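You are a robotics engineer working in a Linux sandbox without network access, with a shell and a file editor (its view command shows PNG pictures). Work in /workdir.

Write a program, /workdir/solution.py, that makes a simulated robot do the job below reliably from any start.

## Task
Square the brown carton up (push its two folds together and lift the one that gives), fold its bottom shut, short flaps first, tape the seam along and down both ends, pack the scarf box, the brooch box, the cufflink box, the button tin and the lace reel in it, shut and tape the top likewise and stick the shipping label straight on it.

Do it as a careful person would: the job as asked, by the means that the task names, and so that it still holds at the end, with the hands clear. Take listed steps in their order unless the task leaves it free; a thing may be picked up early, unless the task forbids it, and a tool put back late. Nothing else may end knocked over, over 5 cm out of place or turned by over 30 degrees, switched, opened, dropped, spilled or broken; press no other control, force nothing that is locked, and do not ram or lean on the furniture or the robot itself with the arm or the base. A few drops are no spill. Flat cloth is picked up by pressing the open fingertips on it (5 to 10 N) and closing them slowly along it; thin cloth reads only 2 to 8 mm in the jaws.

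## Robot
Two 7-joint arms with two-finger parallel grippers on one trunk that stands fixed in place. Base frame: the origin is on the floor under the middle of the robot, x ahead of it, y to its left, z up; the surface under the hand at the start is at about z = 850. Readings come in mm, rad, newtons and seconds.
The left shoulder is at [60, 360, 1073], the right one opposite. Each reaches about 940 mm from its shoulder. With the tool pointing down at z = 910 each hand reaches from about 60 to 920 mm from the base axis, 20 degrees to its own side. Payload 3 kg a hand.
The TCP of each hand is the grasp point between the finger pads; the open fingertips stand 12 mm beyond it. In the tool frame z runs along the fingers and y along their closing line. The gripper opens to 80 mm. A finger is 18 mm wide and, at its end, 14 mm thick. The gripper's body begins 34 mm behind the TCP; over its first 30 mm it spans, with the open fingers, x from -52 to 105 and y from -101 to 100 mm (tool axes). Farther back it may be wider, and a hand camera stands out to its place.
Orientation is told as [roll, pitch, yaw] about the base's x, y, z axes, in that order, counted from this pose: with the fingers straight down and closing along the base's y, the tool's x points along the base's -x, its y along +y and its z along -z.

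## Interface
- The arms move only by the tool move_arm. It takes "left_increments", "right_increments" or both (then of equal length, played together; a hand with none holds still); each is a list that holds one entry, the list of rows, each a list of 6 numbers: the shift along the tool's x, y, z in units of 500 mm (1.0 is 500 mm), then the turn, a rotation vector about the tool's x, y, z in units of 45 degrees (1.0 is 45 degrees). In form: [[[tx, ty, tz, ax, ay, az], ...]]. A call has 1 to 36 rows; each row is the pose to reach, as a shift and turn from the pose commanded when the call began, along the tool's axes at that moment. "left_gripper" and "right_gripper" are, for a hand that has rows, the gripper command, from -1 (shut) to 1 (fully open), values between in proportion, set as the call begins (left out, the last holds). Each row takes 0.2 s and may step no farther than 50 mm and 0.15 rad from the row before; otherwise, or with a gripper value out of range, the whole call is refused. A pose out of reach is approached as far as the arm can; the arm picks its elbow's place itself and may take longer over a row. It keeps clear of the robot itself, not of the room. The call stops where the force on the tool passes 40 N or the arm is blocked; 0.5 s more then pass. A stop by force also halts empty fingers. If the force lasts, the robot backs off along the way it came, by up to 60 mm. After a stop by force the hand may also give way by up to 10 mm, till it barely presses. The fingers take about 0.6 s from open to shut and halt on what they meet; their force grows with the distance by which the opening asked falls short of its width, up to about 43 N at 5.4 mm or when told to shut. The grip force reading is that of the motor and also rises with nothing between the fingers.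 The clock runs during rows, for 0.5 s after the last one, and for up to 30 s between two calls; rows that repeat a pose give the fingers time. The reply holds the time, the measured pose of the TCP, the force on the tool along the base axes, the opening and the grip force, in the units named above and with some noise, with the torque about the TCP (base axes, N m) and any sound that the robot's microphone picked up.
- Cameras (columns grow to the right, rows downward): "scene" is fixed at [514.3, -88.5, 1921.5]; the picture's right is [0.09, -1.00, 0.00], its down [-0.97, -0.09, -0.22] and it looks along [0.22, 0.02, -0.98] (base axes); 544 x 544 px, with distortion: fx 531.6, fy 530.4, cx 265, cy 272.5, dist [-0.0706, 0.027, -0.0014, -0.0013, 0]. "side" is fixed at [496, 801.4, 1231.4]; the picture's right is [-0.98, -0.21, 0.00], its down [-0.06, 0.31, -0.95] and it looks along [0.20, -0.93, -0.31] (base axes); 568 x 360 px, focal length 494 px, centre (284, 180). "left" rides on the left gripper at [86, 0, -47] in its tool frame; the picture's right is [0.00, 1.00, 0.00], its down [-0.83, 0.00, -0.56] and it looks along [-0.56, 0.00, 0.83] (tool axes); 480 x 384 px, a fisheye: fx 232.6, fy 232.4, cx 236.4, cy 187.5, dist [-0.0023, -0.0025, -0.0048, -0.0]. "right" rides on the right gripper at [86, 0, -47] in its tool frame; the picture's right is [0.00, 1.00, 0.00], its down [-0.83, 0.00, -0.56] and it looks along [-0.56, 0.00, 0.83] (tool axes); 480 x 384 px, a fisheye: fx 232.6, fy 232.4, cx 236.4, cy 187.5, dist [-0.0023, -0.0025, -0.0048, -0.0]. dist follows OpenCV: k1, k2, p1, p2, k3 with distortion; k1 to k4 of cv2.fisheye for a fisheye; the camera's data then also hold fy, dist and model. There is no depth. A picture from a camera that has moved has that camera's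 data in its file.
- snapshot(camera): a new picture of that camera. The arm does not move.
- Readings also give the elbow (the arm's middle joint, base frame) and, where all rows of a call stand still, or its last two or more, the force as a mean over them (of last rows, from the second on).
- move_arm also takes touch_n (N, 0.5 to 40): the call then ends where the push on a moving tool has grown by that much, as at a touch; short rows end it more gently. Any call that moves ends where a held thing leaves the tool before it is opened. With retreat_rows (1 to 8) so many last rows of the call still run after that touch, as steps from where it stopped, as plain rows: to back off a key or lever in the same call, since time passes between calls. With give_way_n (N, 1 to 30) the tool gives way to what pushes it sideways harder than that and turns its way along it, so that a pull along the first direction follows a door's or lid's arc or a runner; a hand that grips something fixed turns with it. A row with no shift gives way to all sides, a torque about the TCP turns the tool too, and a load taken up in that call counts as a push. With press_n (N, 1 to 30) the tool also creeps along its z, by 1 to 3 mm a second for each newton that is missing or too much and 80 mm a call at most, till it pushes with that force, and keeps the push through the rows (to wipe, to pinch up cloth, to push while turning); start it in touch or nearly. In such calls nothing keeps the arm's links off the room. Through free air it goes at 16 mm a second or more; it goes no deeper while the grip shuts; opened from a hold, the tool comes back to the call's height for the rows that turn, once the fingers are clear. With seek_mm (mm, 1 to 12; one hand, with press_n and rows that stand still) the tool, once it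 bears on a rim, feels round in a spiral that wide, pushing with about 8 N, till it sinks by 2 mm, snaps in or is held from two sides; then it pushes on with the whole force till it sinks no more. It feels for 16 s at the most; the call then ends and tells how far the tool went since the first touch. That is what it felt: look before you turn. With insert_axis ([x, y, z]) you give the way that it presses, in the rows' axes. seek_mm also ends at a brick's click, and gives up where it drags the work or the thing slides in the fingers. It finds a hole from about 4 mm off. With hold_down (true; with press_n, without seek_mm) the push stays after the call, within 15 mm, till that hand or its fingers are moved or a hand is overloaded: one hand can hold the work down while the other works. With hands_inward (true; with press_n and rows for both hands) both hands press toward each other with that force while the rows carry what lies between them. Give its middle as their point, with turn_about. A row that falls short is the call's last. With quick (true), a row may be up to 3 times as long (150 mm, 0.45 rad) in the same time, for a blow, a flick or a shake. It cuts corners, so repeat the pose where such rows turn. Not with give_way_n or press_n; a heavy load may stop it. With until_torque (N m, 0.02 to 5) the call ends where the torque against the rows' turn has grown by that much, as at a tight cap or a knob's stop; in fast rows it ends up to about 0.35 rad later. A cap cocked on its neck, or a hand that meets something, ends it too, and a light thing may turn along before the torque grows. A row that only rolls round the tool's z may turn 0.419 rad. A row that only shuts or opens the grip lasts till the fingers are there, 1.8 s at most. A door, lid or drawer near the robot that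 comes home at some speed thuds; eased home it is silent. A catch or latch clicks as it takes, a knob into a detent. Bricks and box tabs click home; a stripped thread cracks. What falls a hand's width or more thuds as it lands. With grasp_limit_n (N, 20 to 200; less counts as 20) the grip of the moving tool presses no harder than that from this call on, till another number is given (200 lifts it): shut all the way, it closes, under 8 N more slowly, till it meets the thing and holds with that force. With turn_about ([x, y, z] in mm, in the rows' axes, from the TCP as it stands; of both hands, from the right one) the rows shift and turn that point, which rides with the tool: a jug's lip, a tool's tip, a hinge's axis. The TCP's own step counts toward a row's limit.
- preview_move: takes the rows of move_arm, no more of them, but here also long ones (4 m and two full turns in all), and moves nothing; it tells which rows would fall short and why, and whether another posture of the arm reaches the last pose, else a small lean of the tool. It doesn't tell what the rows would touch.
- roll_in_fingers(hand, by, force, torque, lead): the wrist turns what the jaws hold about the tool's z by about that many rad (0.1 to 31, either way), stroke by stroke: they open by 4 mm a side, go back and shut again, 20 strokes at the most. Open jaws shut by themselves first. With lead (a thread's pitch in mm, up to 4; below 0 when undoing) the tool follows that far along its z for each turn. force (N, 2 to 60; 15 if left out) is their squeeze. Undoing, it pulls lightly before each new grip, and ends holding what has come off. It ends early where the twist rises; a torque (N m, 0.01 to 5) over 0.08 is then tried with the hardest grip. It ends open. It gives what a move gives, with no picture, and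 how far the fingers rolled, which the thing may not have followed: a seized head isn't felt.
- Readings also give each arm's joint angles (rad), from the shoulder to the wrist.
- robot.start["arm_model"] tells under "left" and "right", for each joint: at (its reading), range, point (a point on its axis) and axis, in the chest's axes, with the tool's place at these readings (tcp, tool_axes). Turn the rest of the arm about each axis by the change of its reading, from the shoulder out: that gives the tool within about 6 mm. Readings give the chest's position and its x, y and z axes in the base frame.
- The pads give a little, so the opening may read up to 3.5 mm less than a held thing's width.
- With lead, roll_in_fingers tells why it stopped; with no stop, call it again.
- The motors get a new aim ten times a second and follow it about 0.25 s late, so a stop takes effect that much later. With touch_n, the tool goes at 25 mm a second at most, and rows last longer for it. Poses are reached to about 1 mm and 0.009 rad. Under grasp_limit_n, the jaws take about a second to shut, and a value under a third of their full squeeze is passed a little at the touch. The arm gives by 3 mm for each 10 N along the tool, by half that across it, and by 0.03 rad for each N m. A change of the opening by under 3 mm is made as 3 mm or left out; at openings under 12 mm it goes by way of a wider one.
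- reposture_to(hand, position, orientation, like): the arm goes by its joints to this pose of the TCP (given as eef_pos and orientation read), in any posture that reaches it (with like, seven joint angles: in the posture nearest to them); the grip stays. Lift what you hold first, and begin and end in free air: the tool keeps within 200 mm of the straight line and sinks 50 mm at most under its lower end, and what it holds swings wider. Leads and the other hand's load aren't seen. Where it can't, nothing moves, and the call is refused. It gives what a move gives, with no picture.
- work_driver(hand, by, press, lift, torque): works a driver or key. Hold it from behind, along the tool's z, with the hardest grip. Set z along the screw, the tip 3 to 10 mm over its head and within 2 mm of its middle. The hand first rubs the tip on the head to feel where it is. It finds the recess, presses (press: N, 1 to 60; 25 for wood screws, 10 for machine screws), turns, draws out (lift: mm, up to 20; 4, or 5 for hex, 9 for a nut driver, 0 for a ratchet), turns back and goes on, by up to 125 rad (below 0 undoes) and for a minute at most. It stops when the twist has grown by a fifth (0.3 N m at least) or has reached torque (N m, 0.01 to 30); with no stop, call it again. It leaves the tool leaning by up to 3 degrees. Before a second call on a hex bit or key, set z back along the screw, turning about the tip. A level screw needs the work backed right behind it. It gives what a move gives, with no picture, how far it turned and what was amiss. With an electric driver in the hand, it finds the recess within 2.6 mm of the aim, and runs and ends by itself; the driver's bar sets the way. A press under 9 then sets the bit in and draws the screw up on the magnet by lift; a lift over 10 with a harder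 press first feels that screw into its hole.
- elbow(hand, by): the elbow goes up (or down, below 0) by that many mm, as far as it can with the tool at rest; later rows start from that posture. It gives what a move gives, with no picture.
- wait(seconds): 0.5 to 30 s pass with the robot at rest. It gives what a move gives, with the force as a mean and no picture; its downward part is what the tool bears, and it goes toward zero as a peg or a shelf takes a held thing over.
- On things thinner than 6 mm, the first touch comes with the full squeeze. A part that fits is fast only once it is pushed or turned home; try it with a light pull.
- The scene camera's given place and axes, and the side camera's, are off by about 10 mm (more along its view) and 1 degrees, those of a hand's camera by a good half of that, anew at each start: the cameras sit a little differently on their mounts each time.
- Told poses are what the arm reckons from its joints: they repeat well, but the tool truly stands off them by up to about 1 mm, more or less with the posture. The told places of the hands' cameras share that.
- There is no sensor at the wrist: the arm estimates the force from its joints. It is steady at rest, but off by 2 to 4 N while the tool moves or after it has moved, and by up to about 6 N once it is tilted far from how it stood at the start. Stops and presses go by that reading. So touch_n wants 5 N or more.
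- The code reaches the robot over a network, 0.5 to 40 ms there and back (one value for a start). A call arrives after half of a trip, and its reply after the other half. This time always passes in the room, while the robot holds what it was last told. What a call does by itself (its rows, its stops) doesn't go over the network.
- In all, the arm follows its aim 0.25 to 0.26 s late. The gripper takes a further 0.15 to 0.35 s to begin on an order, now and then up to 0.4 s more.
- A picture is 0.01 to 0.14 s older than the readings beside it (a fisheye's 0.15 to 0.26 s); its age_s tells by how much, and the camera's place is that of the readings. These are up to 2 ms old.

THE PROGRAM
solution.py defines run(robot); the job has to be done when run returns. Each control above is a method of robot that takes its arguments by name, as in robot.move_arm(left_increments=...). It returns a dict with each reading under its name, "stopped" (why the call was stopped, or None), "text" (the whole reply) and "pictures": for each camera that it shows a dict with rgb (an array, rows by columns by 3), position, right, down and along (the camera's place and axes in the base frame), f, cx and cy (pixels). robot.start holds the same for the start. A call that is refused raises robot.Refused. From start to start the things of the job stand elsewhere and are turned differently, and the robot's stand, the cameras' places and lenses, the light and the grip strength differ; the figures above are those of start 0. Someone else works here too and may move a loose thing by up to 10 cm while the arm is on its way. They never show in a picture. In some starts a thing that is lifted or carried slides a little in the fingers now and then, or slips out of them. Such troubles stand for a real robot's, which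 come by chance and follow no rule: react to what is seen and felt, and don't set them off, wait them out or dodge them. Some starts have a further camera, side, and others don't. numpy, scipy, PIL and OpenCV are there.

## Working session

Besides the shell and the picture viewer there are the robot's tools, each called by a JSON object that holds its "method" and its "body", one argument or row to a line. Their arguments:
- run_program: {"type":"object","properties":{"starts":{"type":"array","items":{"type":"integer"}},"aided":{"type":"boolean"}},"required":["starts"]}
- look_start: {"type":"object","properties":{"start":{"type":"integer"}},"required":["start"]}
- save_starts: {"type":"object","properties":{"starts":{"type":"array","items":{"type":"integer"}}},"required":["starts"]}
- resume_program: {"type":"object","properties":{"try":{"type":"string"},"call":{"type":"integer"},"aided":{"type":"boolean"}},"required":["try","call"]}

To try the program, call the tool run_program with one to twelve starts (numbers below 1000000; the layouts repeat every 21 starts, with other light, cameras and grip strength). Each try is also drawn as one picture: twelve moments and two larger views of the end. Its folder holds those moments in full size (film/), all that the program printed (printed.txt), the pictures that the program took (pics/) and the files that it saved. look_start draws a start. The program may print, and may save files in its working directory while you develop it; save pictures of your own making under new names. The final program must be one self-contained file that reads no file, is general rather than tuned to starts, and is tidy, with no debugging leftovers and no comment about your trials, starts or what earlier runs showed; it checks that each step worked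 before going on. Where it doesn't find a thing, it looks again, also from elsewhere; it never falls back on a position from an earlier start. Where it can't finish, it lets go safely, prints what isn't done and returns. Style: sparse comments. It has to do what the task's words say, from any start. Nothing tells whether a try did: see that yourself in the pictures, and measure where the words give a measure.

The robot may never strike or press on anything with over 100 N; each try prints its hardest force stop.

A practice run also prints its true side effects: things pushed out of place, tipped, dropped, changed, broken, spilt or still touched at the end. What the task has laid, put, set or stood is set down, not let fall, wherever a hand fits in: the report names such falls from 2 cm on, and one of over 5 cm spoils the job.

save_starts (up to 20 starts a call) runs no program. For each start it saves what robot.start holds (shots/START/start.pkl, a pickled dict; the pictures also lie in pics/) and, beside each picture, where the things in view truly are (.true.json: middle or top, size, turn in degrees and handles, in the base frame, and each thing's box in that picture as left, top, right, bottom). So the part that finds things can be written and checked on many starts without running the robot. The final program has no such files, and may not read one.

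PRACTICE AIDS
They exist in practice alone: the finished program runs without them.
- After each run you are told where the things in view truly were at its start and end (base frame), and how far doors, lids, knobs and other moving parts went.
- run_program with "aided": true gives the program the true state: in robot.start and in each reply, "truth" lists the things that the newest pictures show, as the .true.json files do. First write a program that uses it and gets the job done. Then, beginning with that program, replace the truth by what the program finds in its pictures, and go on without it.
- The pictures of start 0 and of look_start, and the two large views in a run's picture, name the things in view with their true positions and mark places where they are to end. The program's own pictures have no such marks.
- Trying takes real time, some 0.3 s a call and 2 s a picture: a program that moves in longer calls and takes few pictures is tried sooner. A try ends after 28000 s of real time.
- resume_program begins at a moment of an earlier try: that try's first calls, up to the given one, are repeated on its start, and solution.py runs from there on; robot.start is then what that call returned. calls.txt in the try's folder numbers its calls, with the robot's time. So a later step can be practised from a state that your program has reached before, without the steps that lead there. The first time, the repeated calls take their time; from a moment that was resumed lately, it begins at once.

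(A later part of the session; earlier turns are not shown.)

```bash
cd /workdir && wc -l src/* && cat src/p_label.py src/r_job.py
```

```text
  209 src/a_base.py
   46 src/b_kin.py
   59 src/c_cam.py
   67 src/d_cal.py
  224 src/dbg.py
  146 src/e_fit.py
  146 src/f_find.py
  267 src/m_steps.py
  154 src/n_tape.py
  151 src/o_pack.py
   50 src/p_label.py
  172 src/r_job.py
    3 src/z_model.txt
 1694 total


def reaching(pitch):
    """Axes of the right hand with its fingers forward and down, one jaw above the other."""
    return aim(vec(cos(pitch), 0, -sin(pitch)), -Y)


def take_label(A, L):
    def near(x, y, z, pitch=30):
        return L @ pose(vec(x - 39, y + 10, z + 5) - reaching(40) @ TIP, reaching(pitch))

    # The wrist is nearly straight here, so the arm takes a posture in which it bends up and down.
    A.ready("right", near(-130, 0, 220), A.chain["right"].solve(near(0, 0, 0, 40), (-0.65, 0.8, 0.8, 1.5, -1.57, 0.3, -0.4), held=[0])[0])
    for _ in range(3):
        poses = near(-70, 0, 120), near(-110, 50, 190), near(-110, -50, 190)
        L = locate(A, "right", "the label", poses, lambda views: find_label(views, L[:2, 3], 130), 0.5)
        A.go("right", [near(-70, 0, 120), near(-30, 0, 10, 40)], grip=44)
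        if not A.go("right", near(0, 0, 0, 40), step=5, hold=1, touch_n=15) and 0.2 < A.grip("right", 0) < 1.5:
            A.go("right", [near(-10, 0, 20, 40), near(-20, 0, 60, 40)], step=6)
            A.go("right", near(-60, 0, 150), step=15)
            return
        A.grip("right", 44)
        A.go("right", near(-40, 0, 10, 40), step=10)
    raise Failed("the fingers miss the label")


def stick_label(A, B):
    L = B @ pose(vec(-5, -27, RIM_UP + CARD))

    def hold(pitch, z):
        return L @ pose(vec(-19, 10, z) - reaching(pitch) @ vec(0, 0, 32), reaching(pitch))

    def dab(x, z):
        return L @ pose(vec(x, 0, z + 10.5), DOWN)

    A.ready("right", shifted(hold(30, 100), vec(0, -100, 90)), A.chain["right"].solve(hold(30, 100), (0, 0.6, 0, 1.6, -1.57, 0.3, 0.3), held=[4])[0])
    A.move([steadying(B, 45, RIM_UP + z) for z in (170, 25)], hold(30, 100), step=25)
    A.go("left", steadying(B, 45, RIM_UP - 2), step=5)
    A.go("right", [hold(30, 70), hold(32, 45), hold(40, 22)], step=6)
    A.go("right", [hold(50, 3), hold(50, -4), hold(50, 1)], step=3)
    A.grip("right", 14)
    here = A.cmd["right"]
    A.go("right", [shifted(here, -d * here[:3, 2]) for d in (10, 20, 30, 90)], step=10)
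    A.go("left", [steadying(B, 45, RIM_UP + 60), shifted(steadying(B, 0, RIM_UP + 200), 200 * B[:3, 1])])
    A.ready("right", dab(-45, 190))
    A.go("right", dab(-45, 30), grip=30)
    for x in (-45, 0, 45):
        A.go("right", [dab(x, 8), dab(x, -4)], step=6, hold=1)
        A.go("right", dab(x, 8))
    A.go("right", dab(0, 100))


PARK = {"left": pose(vec(520, 250, 1170), DOWN), "right": pose(vec(520, -300, 1170), DOWN)}


def look_round(A, targets):
    """Looks at a target with each hand from five sides and learns how the cameras sit."""
    angles = (380, 0, 66), (340, -50, 56), (270, -10, 50), (340, 45, 58), (300, 5, 68)
    for hand, target in zip(HANDS, targets):
        A.ready(hand, viewing(target, *angles[0]))
    pics, blocks = {h: [] for h in HANDS}, []
    for angle in angles:
        A.move(*[viewing(target, *angle) for target in targets], grips={"left": 80, "right": 80}, hold=2)
        blocks.append(A.blocks())
        for hand in HANDS:
            pics[hand].append(A.picture(hand))
    for hand in HANDS:
        A.mount[hand] = calibrate(pics[hand], A.at(hand))
    return [[View(mounted(pic, A.mount[hand]), b) for pic, b in zip(pics[hand], blocks)] for hand in HANDS]


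def survey(A, room):
    wanted = {
        "edge": (lambda: find_edge(left + right), 0.25),
        "mat": (lambda: find_mat(left), 0.25),
        "gun": (lambda: find_gun(right), 0.35),
        "label": (lambda: find_label(right), 0.45),
        "carton": (lambda: find_flat(right, on_table(720, -50, -90), ((130, 190), 45)), 0.28),
        **{name: (lambda name=name: find_thing(left, name, (740, 240), (220, 280)), SURE) for name in THINGS},
    }
    found = {}
    for x, y in ((720, 170), (760, 300), (660, 220)):
        left, right = look_round(A, (vec(x, y, TABLE), vec(x + 10, -185 - y / 2, TABLE)))
        for name in wanted.keys() - found.keys():
            find, least = wanted[name]
            place, score = find()
            if score > least:
                found[name] = place
        if len(found) == len(wanted):
            break
    require(len(found) == len(wanted), "not to be seen: " + ", ".join(wanted.keys() - found.keys()))
    room.things = {name: found.pop(name) for name in THINGS}
    vars(room).update(found)
    lay_out(room)


def lay_out(room):
    """Picks the places to work at."""
    left, right = room.mat[:, 1].min(), room.gun[1, 3] + 64
    room.flat = on_table(np.clip(700, room.edge + 135, room.edge + 155), min(max(-15, right + 345), left - 160), -90)
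    room.work = on_table(np.clip(room.edge + 120, 672, 692), np.clip(left - 130, -90, -40), -11)
    room.packing = on_table(room.work[0, 3], np.clip(left - 180, -95, -40), -23)


def see_flat(A, near):
    poses = [viewing(apply(near, 95 * X), *angle) for angle in ((330, 0, 66), (400, 30, 60), (400, -30, 60))]
    return locate(A, "right", "the flat carton", poses, lambda views: find_flat(views, near, (110, 30)), 0.3)


def open_carton(A, room):
    F = room.carton
    for offset in (0, -1.3, 1.2, 0):
        for _ in range(3):
            if gap(F, room.flat)[0] > 12 or gap(F, room.flat)[1] > 0.06:
                slide_flat(A, F, room.flat, room.edge)
                F = see_flat(A, room.flat)
        square_up(A, F, offset)
        F, shear, score = find_tube([A.look("left")], F)
        if shear > 30 and score > 0.22:
            break
        F = see_flat(A, F)
    else:
        raise Failed("the carton's fold doesn't lift")
    standing = on_table(*room.work[:2, 3], 15)
    stand_up(A, F, shear, standing)
    set_square(A, standing, room.work, shear + 10)


def shut_bottom(A, room):
    room.carton = fold_flaps(A, room.work, RIM_DOWN)


def see_shut(A, room, rim):
    room.carton, _ = watch(A, room.carton, rim, (90, 90, 90, 90, 90), (4, 0, 0, 0, 0))


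def tape(A, room, rim):
    take_gun(A, room)
    tape_seam(A, room.carton, rim + CARD)
    put_gun(A, room)
    A.ready("left", PARK["left"])
    see_shut(A, room, rim)
    require(tape_share(A.look("right"), room.carton, rim) > 0.85, "the tape doesn't cover the seam")


def tape_bottom(A, room):
    tape(A, room, RIM_DOWN)


def turn_up(A, room):
    upright = on_table(*room.work[:2, 3], 0)
    turn_over(A, room.carton, upright)
    splay_top(A, upright, room.packing)
    room.carton = room.packing


def fill(A, room):
    for name in THINGS:
        pack(A, room, name)


def shut_top(A, room):
    retake_top(A, room.carton, room.work)
    room.carton = fold_flaps(A, room.work, RIM_UP)


def tape_top(A, room):
    tape(A, room, RIM_UP)


def label(A, room):
    take_label(A, room.label)
    stick_label(A, room.carton)
    see_shut(A, room, RIM_UP)
    B = room.carton
    L, score = find_label([A.look("right")], B[:2, 3], 60, RIM_UP + 2, heading(B))
    require(score > 0.45 and abs(heading(inv(B) @ L)) < 6, "the label isn't seen lying straight on the carton")


STEPS = {
    "find the things": survey,
    "square the carton up": open_carton,
    "fold its bottom shut": shut_bottom,
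    "tape its bottom": tape_bottom,
    "turn it over": turn_up,
    "pack the things": fill,
    "fold its top shut": shut_top,
    "tape its top": tape_top,
    "stick the label on": label,
}


def let_go(A, room):
    """Sets down what the hands hold and takes them away."""
    with contextlib.suppress(Failed, A.robot.Refused):
        A.sync()
        if room.gun_in_hand:
            A.go("right", shifted(A.cmd["right"], vec(0, -60, 60)), step=15)
            put_gun(A, room)
    with contextlib.suppress(Failed, A.robot.Refused):
        laden = [h for h in HANDS if A.width(h) > 0.2 and A.last[h + "_grasp_force"] > 8]
        if laden:
            drop = min(A.cmd[h][2, 3] for h in laden) - TABLE - 14
            A.move(**{h: shifted(A.cmd[h], -drop * Z) for h in laden}, step=5, touch_n=6)
    for hand in HANDS:
        with contextlib.suppress(Failed, A.robot.Refused):
            A.grip(hand, min(80, A.width(hand) + 25))
            back = shifted(A.cmd[hand], -40 * A.cmd[hand][:3, 2])
            A.go(hand, [back, shifted(back, max(0, 1170 - back[2, 3]) * Z)], step=15)


def run(robot):
    A, room, left_to_do = Arms(robot), types.SimpleNamespace(gun_in_hand=False), dict(STEPS)
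    try:
        for name, step in STEPS.items():
            step(A, room)
            del left_to_do[name]
        A.ready("right", PARK["right"])
    except (Failed, robot.Refused) as trouble:
        print("Stopped:", trouble)
        let_go(A, room)
    print("Not done: " + ", ".join(left_to_do) if left_to_do else "The carton is packed, taped and labelled.")
```

```bash
cd /workdir && cat src/a_base.py src/b_kin.py
```

```text
import contextlib
import functools
import itertools
import math
import re
import types

import cv2
import numpy as np
from scipy.optimize import least_squares
from scipy.spatial.transform import Rotation, Slerp

X, Y, Z = np.eye(3)
DOWN = np.diag([-1.0, 1.0, -1.0])
HANDS = ("left", "right")
CAMERA = np.array([86.0, 0.0, -47.0])
TABLE = 850.0
TIP = np.array([0.0, 0.0, 12.0])

# The carton's inner size, its card and flaps, in mm. The short flaps' creases are sunk below the rim.
LONG, SHORT, CARD, FLAP = 220.0, 150.0, 3.5, 75.0
WALL, SUNK = 101.4, 4.1
RIM_UP, RIM_DOWN = CARD / 2 + WALL, FLAP + WALL
END = LONG / 2 + CARD


class Failed(Exception):
    pass


class Slipped(Failed):
    pass


def require(condition, otherwise):
    if not condition:
        raise Failed(otherwise)


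def vec(*a):
    return np.array(a, float)


def unit(v):
    return np.asarray(v, float) / np.linalg.norm(v)


def sin(deg):
    return math.sin(math.radians(deg))


def cos(deg):
    return math.cos(math.radians(deg))


def rot(axis, deg):
    return Rotation.from_rotvec(unit(axis) * math.radians(deg)).as_matrix()


def rotvec(R):
    return Rotation.from_matrix(R).as_rotvec()


def wrap(deg, period=360.0):
    return (deg + period / 2) % period - period / 2


def pose(p=(0, 0, 0), R=np.eye(3)):
    T = np.eye(4)
    T[:3, :3], T[:3, 3] = R, p
    return T


def inv(T):
    return pose(-T[:3, :3].T @ T[:3, 3], T[:3, :3].T)


def apply(T, pts):
    return np.asarray(pts, float) @ T[:3, :3].T + T[:3, 3]


def shifted(T, d):
    return pose(T[:3, 3] + d, T[:3, :3])


def aim(z, x):
    """Tool axes with the fingers along z and the camera side towards x."""
    z = unit(z)
    x = unit(x - np.dot(x, z) * z)
    return np.column_stack([x, np.cross(z, x), z])


def turned(T, point, axis, deg):
    R = rot(axis, deg)
    return pose(point - R @ point, R) @ T


def blend(A, B, t):
    R = A[:3, :3] @ Rotation.from_rotvec(t * rotvec(A[:3, :3].T @ B[:3, :3])).as_matrix()
    return pose(A[:3, 3] + t * (B[:3, 3] - A[:3, 3]), R)


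def gap(A, B):
    return np.linalg.norm(A[:3, 3] - B[:3, 3]), np.linalg.norm(rotvec(A[:3, :3].T @ B[:3, :3]))


class Arms:
    """Moves both hands through poses given in the base frame."""

    def __init__(self, robot):
        self.robot = robot
        self.last = robot.start
        self.cmd = {h: self.at(h) for h in HANDS}
        self.chain = {h: Chain(robot.start, h) for h in HANDS}
        self.mount = {h: np.zeros(6) for h in HANDS}
        self.rips = 0

    def at(self, hand):
        R = Rotation.from_euler("xyz", self.last[hand + "_orientation"]).as_matrix()
        return pose(self.last[hand + "_eef_pos"], R @ DOWN)

    def force(self, hand):
        return np.array(self.last[hand + "_force"])

    def width(self, hand):
        return self.last[hand + "_grip_width"]

    def joints(self, hand):
        return np.array(self.last[hand + "_joint angles"])

    def sync(self, *hands):
        for h in hands or HANDS:
            self.cmd[h] = self.at(h)

    def play(self, rows, grips=None, **options):
        args = dict(options)
        for h, poses in rows.items():
            back = inv(self.cmd[h])
            steps = [back @ T for T in poses]
            args[h + "_increments"] = [[[*map(float, S[:3, 3] / 500), *map(float, rotvec(S[:3, :3]) / (math.pi / 4))]
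                                        for S in steps]]
            if grips and grips.get(h) is not None:
                args[h + "_gripper"] = float(np.clip(grips[h] / 40 - 1, -1, 1))
        self.last = self.robot.move_arm(**args)
        self.rips += len(re.findall(r"\brip\b", self.last["text"]))
        short = [h for h in rows if h + " hand out of reach" in self.last["text"]]
        for h, poses in rows.items():
            self.cmd[h] = self.at(h) if self.last["stopped"] or h in short else poses[-1]
        if short:
            raise Failed(next(line for line in self.last["text"].split("\n") if "out of reach" in line))
        if "left the tool" in (self.last["stopped"] or ""):
            raise Slipped("it slipped out of the fingers")
        if self.last["stopped"] and "touch_n" not in options:
            raise Failed(self.last["stopped"])
        return self.last["stopped"]

    def move(self, left=None, right=None, step=40.0, turn=0.13, grips=None, hold=0, **options):
        """Goes through the given poses; returns why it stopped, or None."""
        ways = {h: [w] if isinstance(w, np.ndarray) else list(w)
                for h, w in zip(HANDS, (left, right)) if w is not None}
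        count = max(map(len, ways.values()))
        ways = {h: [self.cmd[h]] + w + w[-1:] * (count - len(w)) for h, w in ways.items()}
        rows = {h: [] for h in ways}
        for i in range(count):
            gaps = [gap(w[i], w[i + 1]) for w in ways.values()]
            n = max(1, *(math.ceil(max(d / step, a / turn) - 1e-6) for d, a in gaps))
            for h, w in ways.items():
                rows[h] += [blend(w[i], w[i + 1], (k + 1) / n) for k in range(n)]
        rows = {h: r + r[-1:] * hold for h, r in rows.items()}
        total = len(next(iter(rows.values())))
        for i in range(0, total, 36):
            stop = self.play({h: r[i:i + 36] for h, r in rows.items()}, grips if i == 0 else None, **options)
            if stop:
                return stop
        return None

    def go(self, hand, way, grip=None, **options):
        return self.move(**{hand: way}, grips={hand: grip}, **options)

    def grip(self, hand, width, **options):
        self.go(hand, self.cmd[hand], grip=width, hold=3, **options)
        return self.width(hand)

    def reposture(self, hand, T, like):
        angles = Rotation.from_matrix(T[:3, :3] @ DOWN).as_euler("xyz")
        self.last = self.robot.reposture_to(hand=hand, position=T[:3, 3].tolist(), orientation=angles.tolist(), like=[float(q) for q in like])
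        self.sync(hand)

    def ready(self, hand, T, like=None):
        """Rises clear of the table and takes the pose, by default with the elbow out."""
        if self.cmd[hand][2, 3] < 1150:
            here = self.cmd[hand][:3, 3]
            back = min(0, 620 - here[0])
            self.go(hand, [shifted(self.cmd[hand], vec(back * k, 0, (1160 - here[2]) * h)) for k, h in ((0.3, 0.6), (1, 1))])
        self.reposture(hand, T, self.chain[hand].elbow_out(T) if like is None else like)

    def set_elbow(self, hand, z):
        self.last = self.robot.elbow(hand=hand, by=float(z - self.last[hand + "_elbow"][2]))

    def picture(self, hand):
        return self.robot.snapshot(camera=hand)["pictures"][hand]

    def blocks(self):
        return [b for h in HANDS for b in hand_blocks(self.at(h), self.width(h))]

    def look(self, hand, way=None, **options):
        if way is not None:
            self.go(hand, way, hold=2, **options)
        return View(mounted(self.picture(hand), self.mount[hand]), self.blocks())


class Chain:
    """Kinematics of one arm in the base frame."""

    def __init__(self, start, hand):
        model = start["arm_model"][hand]
        chest = pose(start["chest position"], np.array(start["chest axes"]).T)
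        self.zero = np.array(model["at"])
        self.low, self.high = np.array(model["range"]).T
        self.low[3] = max(self.low[3], 0.47)
        self.points = apply(chest, model["point"])
        self.axes = np.array([chest[:3, :3] @ unit(a) for a in model["axis"]])
        axes = Rotation.from_matrix(np.array(model["tool_axes"]).T).as_matrix()
        self.tool = chest @ pose(model["tcp"], axes)

    def forward(self, q):
        T, points, axes = np.eye(4), [], []
        for p, a, angle in zip(self.points, self.axes, q - self.zero):
            points.append(apply(T, p))
            axes.append(T[:3, :3] @ a)
            R = cv2.Rodrigues(a * angle)[0]
            T = T @ pose(p - R @ p, R)
        return T @ self.tool, np.array(points), np.array(axes)

    def solve(self, goal, q, margin=0.05, rounds=60, held=()):
        """Joint angles near q for a pose, and how far (mm) they miss it."""
        q = np.array(q, float)
        low, high = self.low + margin, self.high - margin
        for _ in range(rounds):
            T, points, axes = self.forward(q)
            error = np.r_[goal[:3, 3] - T[:3, 3], 300 * cv2.Rodrigues(goal[:3, :3] @ T[:3, :3].T)[0].ravel()]
            miss = np.linalg.norm(error)
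            if miss < 0.3:
                break
            J = np.vstack([np.cross(axes, T[:3, 3] - points).T, 300 * axes.T])
            J[:, list(held)] = 0
            for _ in range(2):
                dq = J.T @ np.linalg.solve(J @ J.T + 100 * np.eye(6), error)
                J[:, ((q <= low) & (dq < 0)) | ((q >= high) & (dq > 0))] = 0
            q = np.clip(q + dq * min(1, 0.3 / (np.abs(dq).max() + 1e-9)), low, high)
        return q, miss

    def elbow_out(self, goal, shoulder=0.0):
        tries = [self.solve(goal, (shoulder, 0.3, 0.3, 1.8, 0, 1.2, roll), held=[0]) for roll in (-0.8, -2.8, 1.2)]
        return min(tries, key=lambda t: round(t[1] / 5))[0]
```

```bash
cd /workdir && cat src/m_steps.py
```

```text
# With its shoulder turned so far the left elbow stands wide, and the wrist stays bent while it works on the flaps.
WIDE = -0.4


def leaning(point, out, tilt, camera=1, corner=TIP):
    """A hand leaning towards `out`, its camera on that side (1) or opposite (-1), `corner` at the point."""
    R = aim(-Z * cos(tilt) - out * sin(tilt), camera * (out * cos(tilt) - Z * sin(tilt)))
    return pose(point - R @ corner, R)


def on_card(A, *hands):
    return all(1.5 < A.width(h) < 6 for h in hands)


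def locate(A, hand, what, poses, find, least):
    """Looks from one pose after the other until the finder, whose last result is its score, is sure."""
    for T in poses:
        here = A.cmd[hand]
        *found, score = find([A.look(hand, [shifted(here, max(0, T[2, 3] - 40 - here[2, 3]) * Z), T], grip=80)])
        if score > least:
            return found[0] if len(found) == 1 else found
    raise Failed(f"{what} isn't to be seen")


def slide_flat(A, now, goal, edge):
    """Drags the flat carton to its place, turning it near the table's edge where there is room."""
    hand, middle = pose(vec(100, 0, 22), aim(-Z, -Y)), pose(75 * X)
    free = vec(min(edge + 115, now[0, 3] + 20), (goal @ middle)[1, 3], TABLE)
    way = [pose(free, T[:3, :3]) @ inv(middle) for T in (now, goal)] if gap(now, goal)[1] > 0.15 else []
    A.go("right", [shifted(now @ hand, 50 * Z), shifted(now @ hand, 12 * Z)], grip=80)
    if A.go("right", shifted(now @ hand, -6 * Z), step=4, touch_n=6):
        hand[2, 3] += A.at("right")[2, 3] - (now @ hand)[2, 3] - 3
        A.go("right", [T @ hand for T in (now, *way, goal)], step=8, turn=0.03, hold=1)
    A.go("right", shifted(A.cmd["right"], 60 * Z))


def square_up(A, F, offset):
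    """Pushes the two folds together and lifts the right one; the offset raises the fingertip that has to sit in it."""
    o, u = F[:3, 3], F[:3, 0]

    def left(s, h):
        return leaning(o + s * u + h * Z, -u, 7, 1, vec(-9, 0, 12))

    def right(s, h, tilt=20):
        return leaning(o + s * u + h * Z, u, tilt, -1, vec(9, 0, 12))

    A.move([left(-150, 180), left(-122, 70)], [right(250, 180), right(272, 70)], grips={"left": 0, "right": 0})
    A.move(left(-118, 3.3), right(268, 7.3 + offset), step=10, hold=1)
    A.move(left(-106, 3.3), right(248, 7.3 + offset), step=2, hold=2)
    A.go("right", [right(98 + 150 * cos(a) + a / 5, 2.5 + 150 * sin(a)) for a in (6, 12, 20)], step=3)
    angles = (30, 45, 60, 75, 90, 106)
    lefts = [left(-110 - max(0, 36 - 59 * cos(a) / sin(a)), 12 if a > 70 else 4) for a in angles]
    rights = [right(110 + 146 * cos(a), CARD + 146 * sin(a), min(40, a)) for a in angles]
    A.move(lefts, rights, step=6, turn=0.06, hold=4)
    A.move(lefts[:1:-1], rights[:1:-1], step=8)
    A.move([left(-115, 12), left(-135, 40), left(-160, 270)], [right(215, 140, 40), right(250, 170, 40), right(280, 280)], step=15, hold=2)


def stand_up(A, F, shear, B):
    """Takes the lying tube by its upper bottom flap and stands it with that flap on the left."""
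    u, v = F[:3, 0], F[:3, 1]
    # Any lower, and the upright gripper would meet the table.
    height = max(110, 1.5 * CARD + SHORT * sin(shear))
    T = pose(apply(F, vec(SHORT * cos(shear), -WALL / 2 - 60, height)), aim(v, -u))
    A.go("left", shifted(A.cmd["left"], vec(-120, 0, 30)), grip=76)
    A.reposture("left", shifted(T, 220 * Z - 70 * v), like=[1.6, 0.7, -0.7, 1.9, -1.8, 0.9, 1.1])
    A.go("left", [shifted(T, -70 * v), T], step=20, hold=1)
    A.grip("left", 0)
    require(on_card(A, "left"), "the fingers missed the carton's flap")
    end = B @ pose(vec(0, (SHORT + CARD) / 2, RIM_DOWN + 60), DOWN)
    yaw = math.degrees(rotvec(end[:3, :3] @ (rot(-u, 90) @ T[:3, :3]).T)[2])
    way = [shifted(T, 60 * Z), shifted(T, 120 * Z)]
    for t in np.linspace(0, 1, 9)[1:]:
        R = rot(Z, yaw * t**1.5) @ rot(-u, 90 * min(1, 1.3 * t)) @ T[:3, :3]
        p = T[:3, 3] + t * (end - T)[:3, 3]
        way.append(pose(vec(p[0], p[1], B[2, 3] + np.interp(t, (0, 0.25, 0.7, 1), (270, 330, 310, 265))), R))
    A.go("left", way + [shifted(end, 15 * Z)], step=25, turn=0.11)
    A.go("left", end, step=6, hold=1)


def on_flap(B, rim, out, angle, radius, along=0.0):
    """Point and normal on the outside of the flap on the side `out` (carton axes), folded inwards by the angle."""
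    hinge = out * vec(LONG, SHORT, 0) / 2 + (rim - SUNK * abs(out[0])) * Z + along * np.cross(Z, out)
    normal = out * cos(angle) + Z * sin(angle)
    return apply(B, hinge + radius * (Z * cos(angle) - out * sin(angle)) + CARD * normal), B[:3, :3] @ normal


def pushing(B, rim, out, angle, radius, R, along=0.0):
    """Fingertips with axes R rolling on a flap without slip; the jaws are shut if they close across the crease."""
    across = B[:3, :3] @ out @ R
    k = int(abs(across[1]) > abs(across[0]))
    corner = -(9, 14)[k] * np.sign(on_flap(B, rim, out, angle, 0)[1] @ R[:, k])
    point = on_flap(B, rim, out, angle, radius - corner * np.sign(across[k]), along)[0]
    return pose(point - R @ (TIP + corner * np.eye(3)[k]), R)


def flap_grip(B, rim, side, x, angle, shear=90.0, radius=60.0, pitch=0.0):
    hinge = vec(x, SHORT / 2, rim) + (side < 0) * vec(-SHORT * cos(shear), -SHORT * sin(shear), 0)
    return B @ turned(pose(hinge + vec(0, side * CARD / 2, radius), rot(Y, -pitch) @ DOWN), hinge, X, side * angle)


def by_flaps(A, rim, xs, plan, **options):
    """Moves both hands on their long flaps through (carton frame, left angle, right angle)."""
    A.move(*zip(*[(flap_grip(T, rim, 1, xs[0], a), flap_grip(T, rim, -1, xs[1], b)) for T, a, b in plan]), step=20, turn=0.1, **options)


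def splay_top(A, B, goal):
    xs = 0, -70
    B, _ = take_flaps(A, B, RIM_UP, xs)
    up = shifted(goal, 100 * Z)
    by_flaps(A, RIM_UP, xs, [(B, -15, -15), (shifted(B, 20 * Z), -30, -30), (up, -50, -55), (up, -70, -80), (up, -85, -105)], hold=2)
    by_flaps(A, RIM_UP, xs, [(up, -65, -80), (up, -42, -50), (shifted(goal, 10 * Z), -42, -50), (goal, -42, -50)], hold=1)
    A.grip("left", 40)
    A.go("left", [flap_grip(goal, RIM_UP, 1, 0, -42, radius=105), shifted(flap_grip(goal, RIM_UP, 1, 0, -30, radius=130), 20 * Z)], step=20)


def release(A, hand, B, rim, x):
    side = 1 if hand == "left" else -1
    A.grip(hand, 40)
    A.go(hand, flap_grip(B, rim, side, x - 25, -36, radius=105), step=15)


def take_flaps(A, B, rim, xs, shear=90.0):
    """Looks at the open carton and takes both long flaps. Returns its frame and shear."""
    for hand, side, x in zip(HANDS, (1, -1), xs):
        T = flap_grip(B, rim, side, x, 0, shear)
        high = pose(vec(*(T[:2, 3] + side * 60 * B[:2, 1] - 80 * B[:2, 0]), TABLE + max(rim + 180, 320)), T[:3, :3])
        A.ready(hand, high, A.chain[hand].elbow_out(high, WIDE if hand == "left" else 0))
    A.move(A.cmd["left"], A.cmd["right"], grips={"left": 80, "right": 80}, hold=2)
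    views = [A.look(h) for h in HANDS]
    seen, shape, score = find_carton(views, B, rim, (shear, 0, 0, 0, 0), (20, 12, 12, 12, 12), (25, 10))
    if score < 0.24:
        views += [A.look(h, shifted(A.cmd[h], vec(-50, 0, 40))) for h in HANDS]
        seen, shape, score = find_carton(views, B, rim, (shear, 0, 0, 0, 0), (25, 20, 20, 20, 20), (105, 25))
    require(score > 0.2, "the open carton isn't to be seen")
    B = seen
    grips = [flap_grip(B, rim, side, x, 0, shape[0]) for side, x in zip((1, -1), xs)]
    A.move(*[shifted(T, 45 * Z) for T in grips], grips={"left": 60, "right": 60})
    A.move(*grips, step=15, hold=1)
    A.move(*grips, grips={"left": 0, "right": 0}, hold=3)
    require(on_card(A, *HANDS), "the fingers missed a long flap")
    return B, shape[0]


def set_square(A, B, goal, shear):
    x = -70
    A.grip("left", 50)
    A.go("left", shifted(A.cmd["left"], 50 * Z))
    overshear(A, *take_flaps(A, B, RIM_DOWN, (0, x), shear), goal, x)


def overshear(A, B, shear, goal, x):
    plan = [(-15, shear)] + [(-30, a) for a in np.linspace(shear, 144, 9)]
    A.move(*zip(*[(flap_grip(B, RIM_DOWN, 1, 0, f), flap_grip(B, RIM_DOWN, -1, x, f, a)) for f, a in plan]), step=12, turn=0.08, hold=3)
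    A.go("right", [flap_grip(B, RIM_DOWN, -1, x, -30, a) for a in (135, 125, 110, 100, 90)], step=12)
    frames = [shifted(B, 6 * Z), shifted(blend(B, goal, 0.5), 6 * Z), shifted(goal, 6 * Z), goal]
    by_flaps(A, RIM_DOWN, (0, x), [(T, -30, -30) for T in frames] + [(goal, a, a) for a in (-45, -58, -68)], hold=3)
    by_flaps(A, RIM_DOWN, (0, x), [(goal, a, a) for a in (-50, -33)])
    release(A, "right", goal, RIM_DOWN, x)


def watch(A, B, rim, shape, play):
    """Looks at the carton from its right side. Returns its frame and its angles."""
    poses = [viewing(apply(B, (rim - 10) * Z), 300, heading(B) + side, dip) for side, dip in ((65, 50), (45, 45), (80, 42))]
    spreads = iter(((12, 6), (50, 15), (110, 30)))
    return locate(A, "right", "the carton", poses, lambda views: find_carton(views, B, rim, shape, play, next(spreads)), 0.29)


def sideways(B, pitch, lean=0.0):
    """Axes of the right hand with its jaws along the seam and its camera to the right."""
    return B[:3, :3] @ rot(X, -lean) @ aim(vec(sin(pitch), 0, -cos(pitch)), -Y)


# A push on a short flap skews the open tube and turns the flap towards the held wall. So it is pushed close to that wall, whose
# upright flap guides it in, and the finger drifts off the guide. Columns: angle, radius, y, pitch, lean, angle of the guide.
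FAR = np.array([(-15, 53, 37, 22, -20, -5), (20, 54, 37, 16, -20, -4), (50, 54, 25, 6, -14, -2), (78, 54, 13, -2, -9, -1),
                (102, 54, 13, -2, -8, -1), (112, 53, 13, -1, -6, -22), (128, 50, 13, 3, -2, -36)])
NEAR = np.array([(-25, 64, 22, 42, -20, -3), (30, 64, 22, 42, -20, -2), (65, 60, 18, 42, -12, 2), (90, 57, 17, 42, -5, 2),
                 (104, 56, 17, 40, -3, 0), (128, 50, 17, 24, 0, -24)])


def corner(B, rim, angle):
    return flap_grip(B, rim, 1, -102, angle, pitch=47)


def fold_short(A, B, rim, out, hold):
    table = FAR if out[0] > 0 else NEAR

    def both(angles):
        rows = [(a, *(np.interp(a, table[:, 0], column) for column in table.T[1:])) for a in angles]
        return ([hold(guide) for *_, guide in rows],
                [pushing(B, rim, out, a, radius, sideways(B, pitch, lean), out[0] * y) for a, radius, y, pitch, lean, _ in rows])

    (guide,), (first,) = both(table[:1, 0])
    start = shifted(first, (B[2, 3] + rim + 110 - first[2, 3]) * Z)
    A.go("right", [shifted(A.cmd["right"], (start - A.cmd["right"])[2, 3] * Z), shifted(start, -70 * B[:3, 1])], grip=0)
    A.move(guide, [start, first], step=20, turn=0.1)
    for a in ((0, 15), (30,), (45,), (60,), (75,), (85,), (95,), (102,), (112,), (128,)):
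        A.move(*both(a), step=5, turn=0.08)
    A.move(hold(-26), both((112,))[1] + [shifted(both((100,))[1][0], 12 * Z), shifted(both((70,))[1][0], 30 * Z)], step=8)
    A.go("right", [shifted(A.cmd["right"], 45 * Z), pose(apply(B, vec(20, -130, rim + 120)), sideways(B, 20))])


def regrip(A, way):
    A.grip("left", 40)
    A.go("left", way, step=20)
    A.grip("left", 0)
    require(on_card(A, "left"), "the fingers missed the left flap")


def fold_flaps(A, B, rim):
    ahead, side = B[:3, 0], B[:3, 1]

    def top(x, y, z):
        return apply(B, vec(x, y, rim + z))

    def press(x, z, pitch=0):
        return pose(top(x + middle, -60, z + 12), sideways(B, pitch, 5))

    def push(angle, lift=0):
        return shifted(pushing(B, rim, -Y, angle, 55, sideways(B, 0, -45), 40), lift * Z)

    def astride(angle, lift=0):
        point = on_flap(B, rim, Y, angle, 52, 85)[0] - 23 * side + lift * Z
        return leaning(point, -ahead, 38, corner=vec(9, 0, 12))

    A.go("right", [shifted(A.cmd["right"], 40 * Z), pose(top(20, -150, 130), sideways(B, 20))])
    for out, x, pitch in ((X, -88, 20), (-X, 50, 8)):
        hold = functools.partial(flap_grip, B, rim, 1, x, pitch=pitch)
        regrip(A, hold(-26))
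        fold_short(A, B, rim, out, hold)
    A.set_elbow("left", 1160)
    regrip(A, [flap_grip(B, rim, 1, -96, -26, pitch=22), corner(B, rim, -26)])
    A.go("left", corner(B, rim, -2), turn=0.08)
    seen, angles = watch(A, B, rim, (88, 60, 60, -2, -33), (10, 35, 35, 6, 15))
    require(min(angles[1:3]) > 45, "a short flap sprang open again")
    middle = (inv(B) @ seen)[0, 3]
    A.go("right", press(-18, 75, 15))
    A.go("right", press(-20, 55, 15))
    A.go("right", [press(-12, 42, 15), press(-3, 27, 15)], step=5)
    A.go("right", [press(2, 15, 5), press(2, 8)], step=5)
    A.go("right", press(1, -5), step=5)
    A.go("left", [corner(B, rim, 20), corner(B, rim, 42)], turn=0.08)
    A.go("right", [press(0, 80), pose(top(30, -150, 100), sideways(B, 0, -15)), shifted(push(-50, 40), -35 * side)], step=25)
    A.go("right", [shifted(push(-50), -20 * side), push(-50)], step=10)
    A.go("right", [push(a) for a in (-30, 0, 25, 50, 75, 93)], step=6, hold=1)
    A.go("left", corner(B, rim, 18), turn=0.08)
    A.grip("left", 46)
    A.go("left", astride(14), step=10)
    A.go("left", [astride(a) for a in (30, 50, 75, 94)], step=6, hold=1)
    A.go("right", [push(93, 20), shifted(push(93, 110), -100 * side)], step=20)
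    seen, angles = watch(A, seen, rim, (90, 90, 90, 80, 80), (4, 0, 0, 15, 15))
    require(min(angles[3:]) > 76 and A.force("left")[2] > 3, "a long flap doesn't lie flat")
    return seen


def retake_top(A, B, goal):
    T = flap_grip(B, RIM_UP, 1, 0, -37)
    high = shifted(flap_grip(B, RIM_UP, 1, 0, 0), vec(-40, 150, 160))
    A.ready("left", high, A.chain["left"].elbow_out(high, WIDE))
    A.go("left", [flap_grip(B, RIM_UP, 1, 0, -37, radius=130), T], step=25, grip=50)
    A.grip("left", 0, grasp_limit_n=200)
    require(on_card(A, "left"), "the fingers missed the left flap")
    by_flaps(A, RIM_UP, (0, -70), [(B, -30, -30), (blend(B, goal, 0.5), -30, -20), (goal, -30, -8), (goal, -30, -32)])
    release(A, "right", goal, RIM_UP, -70)
```

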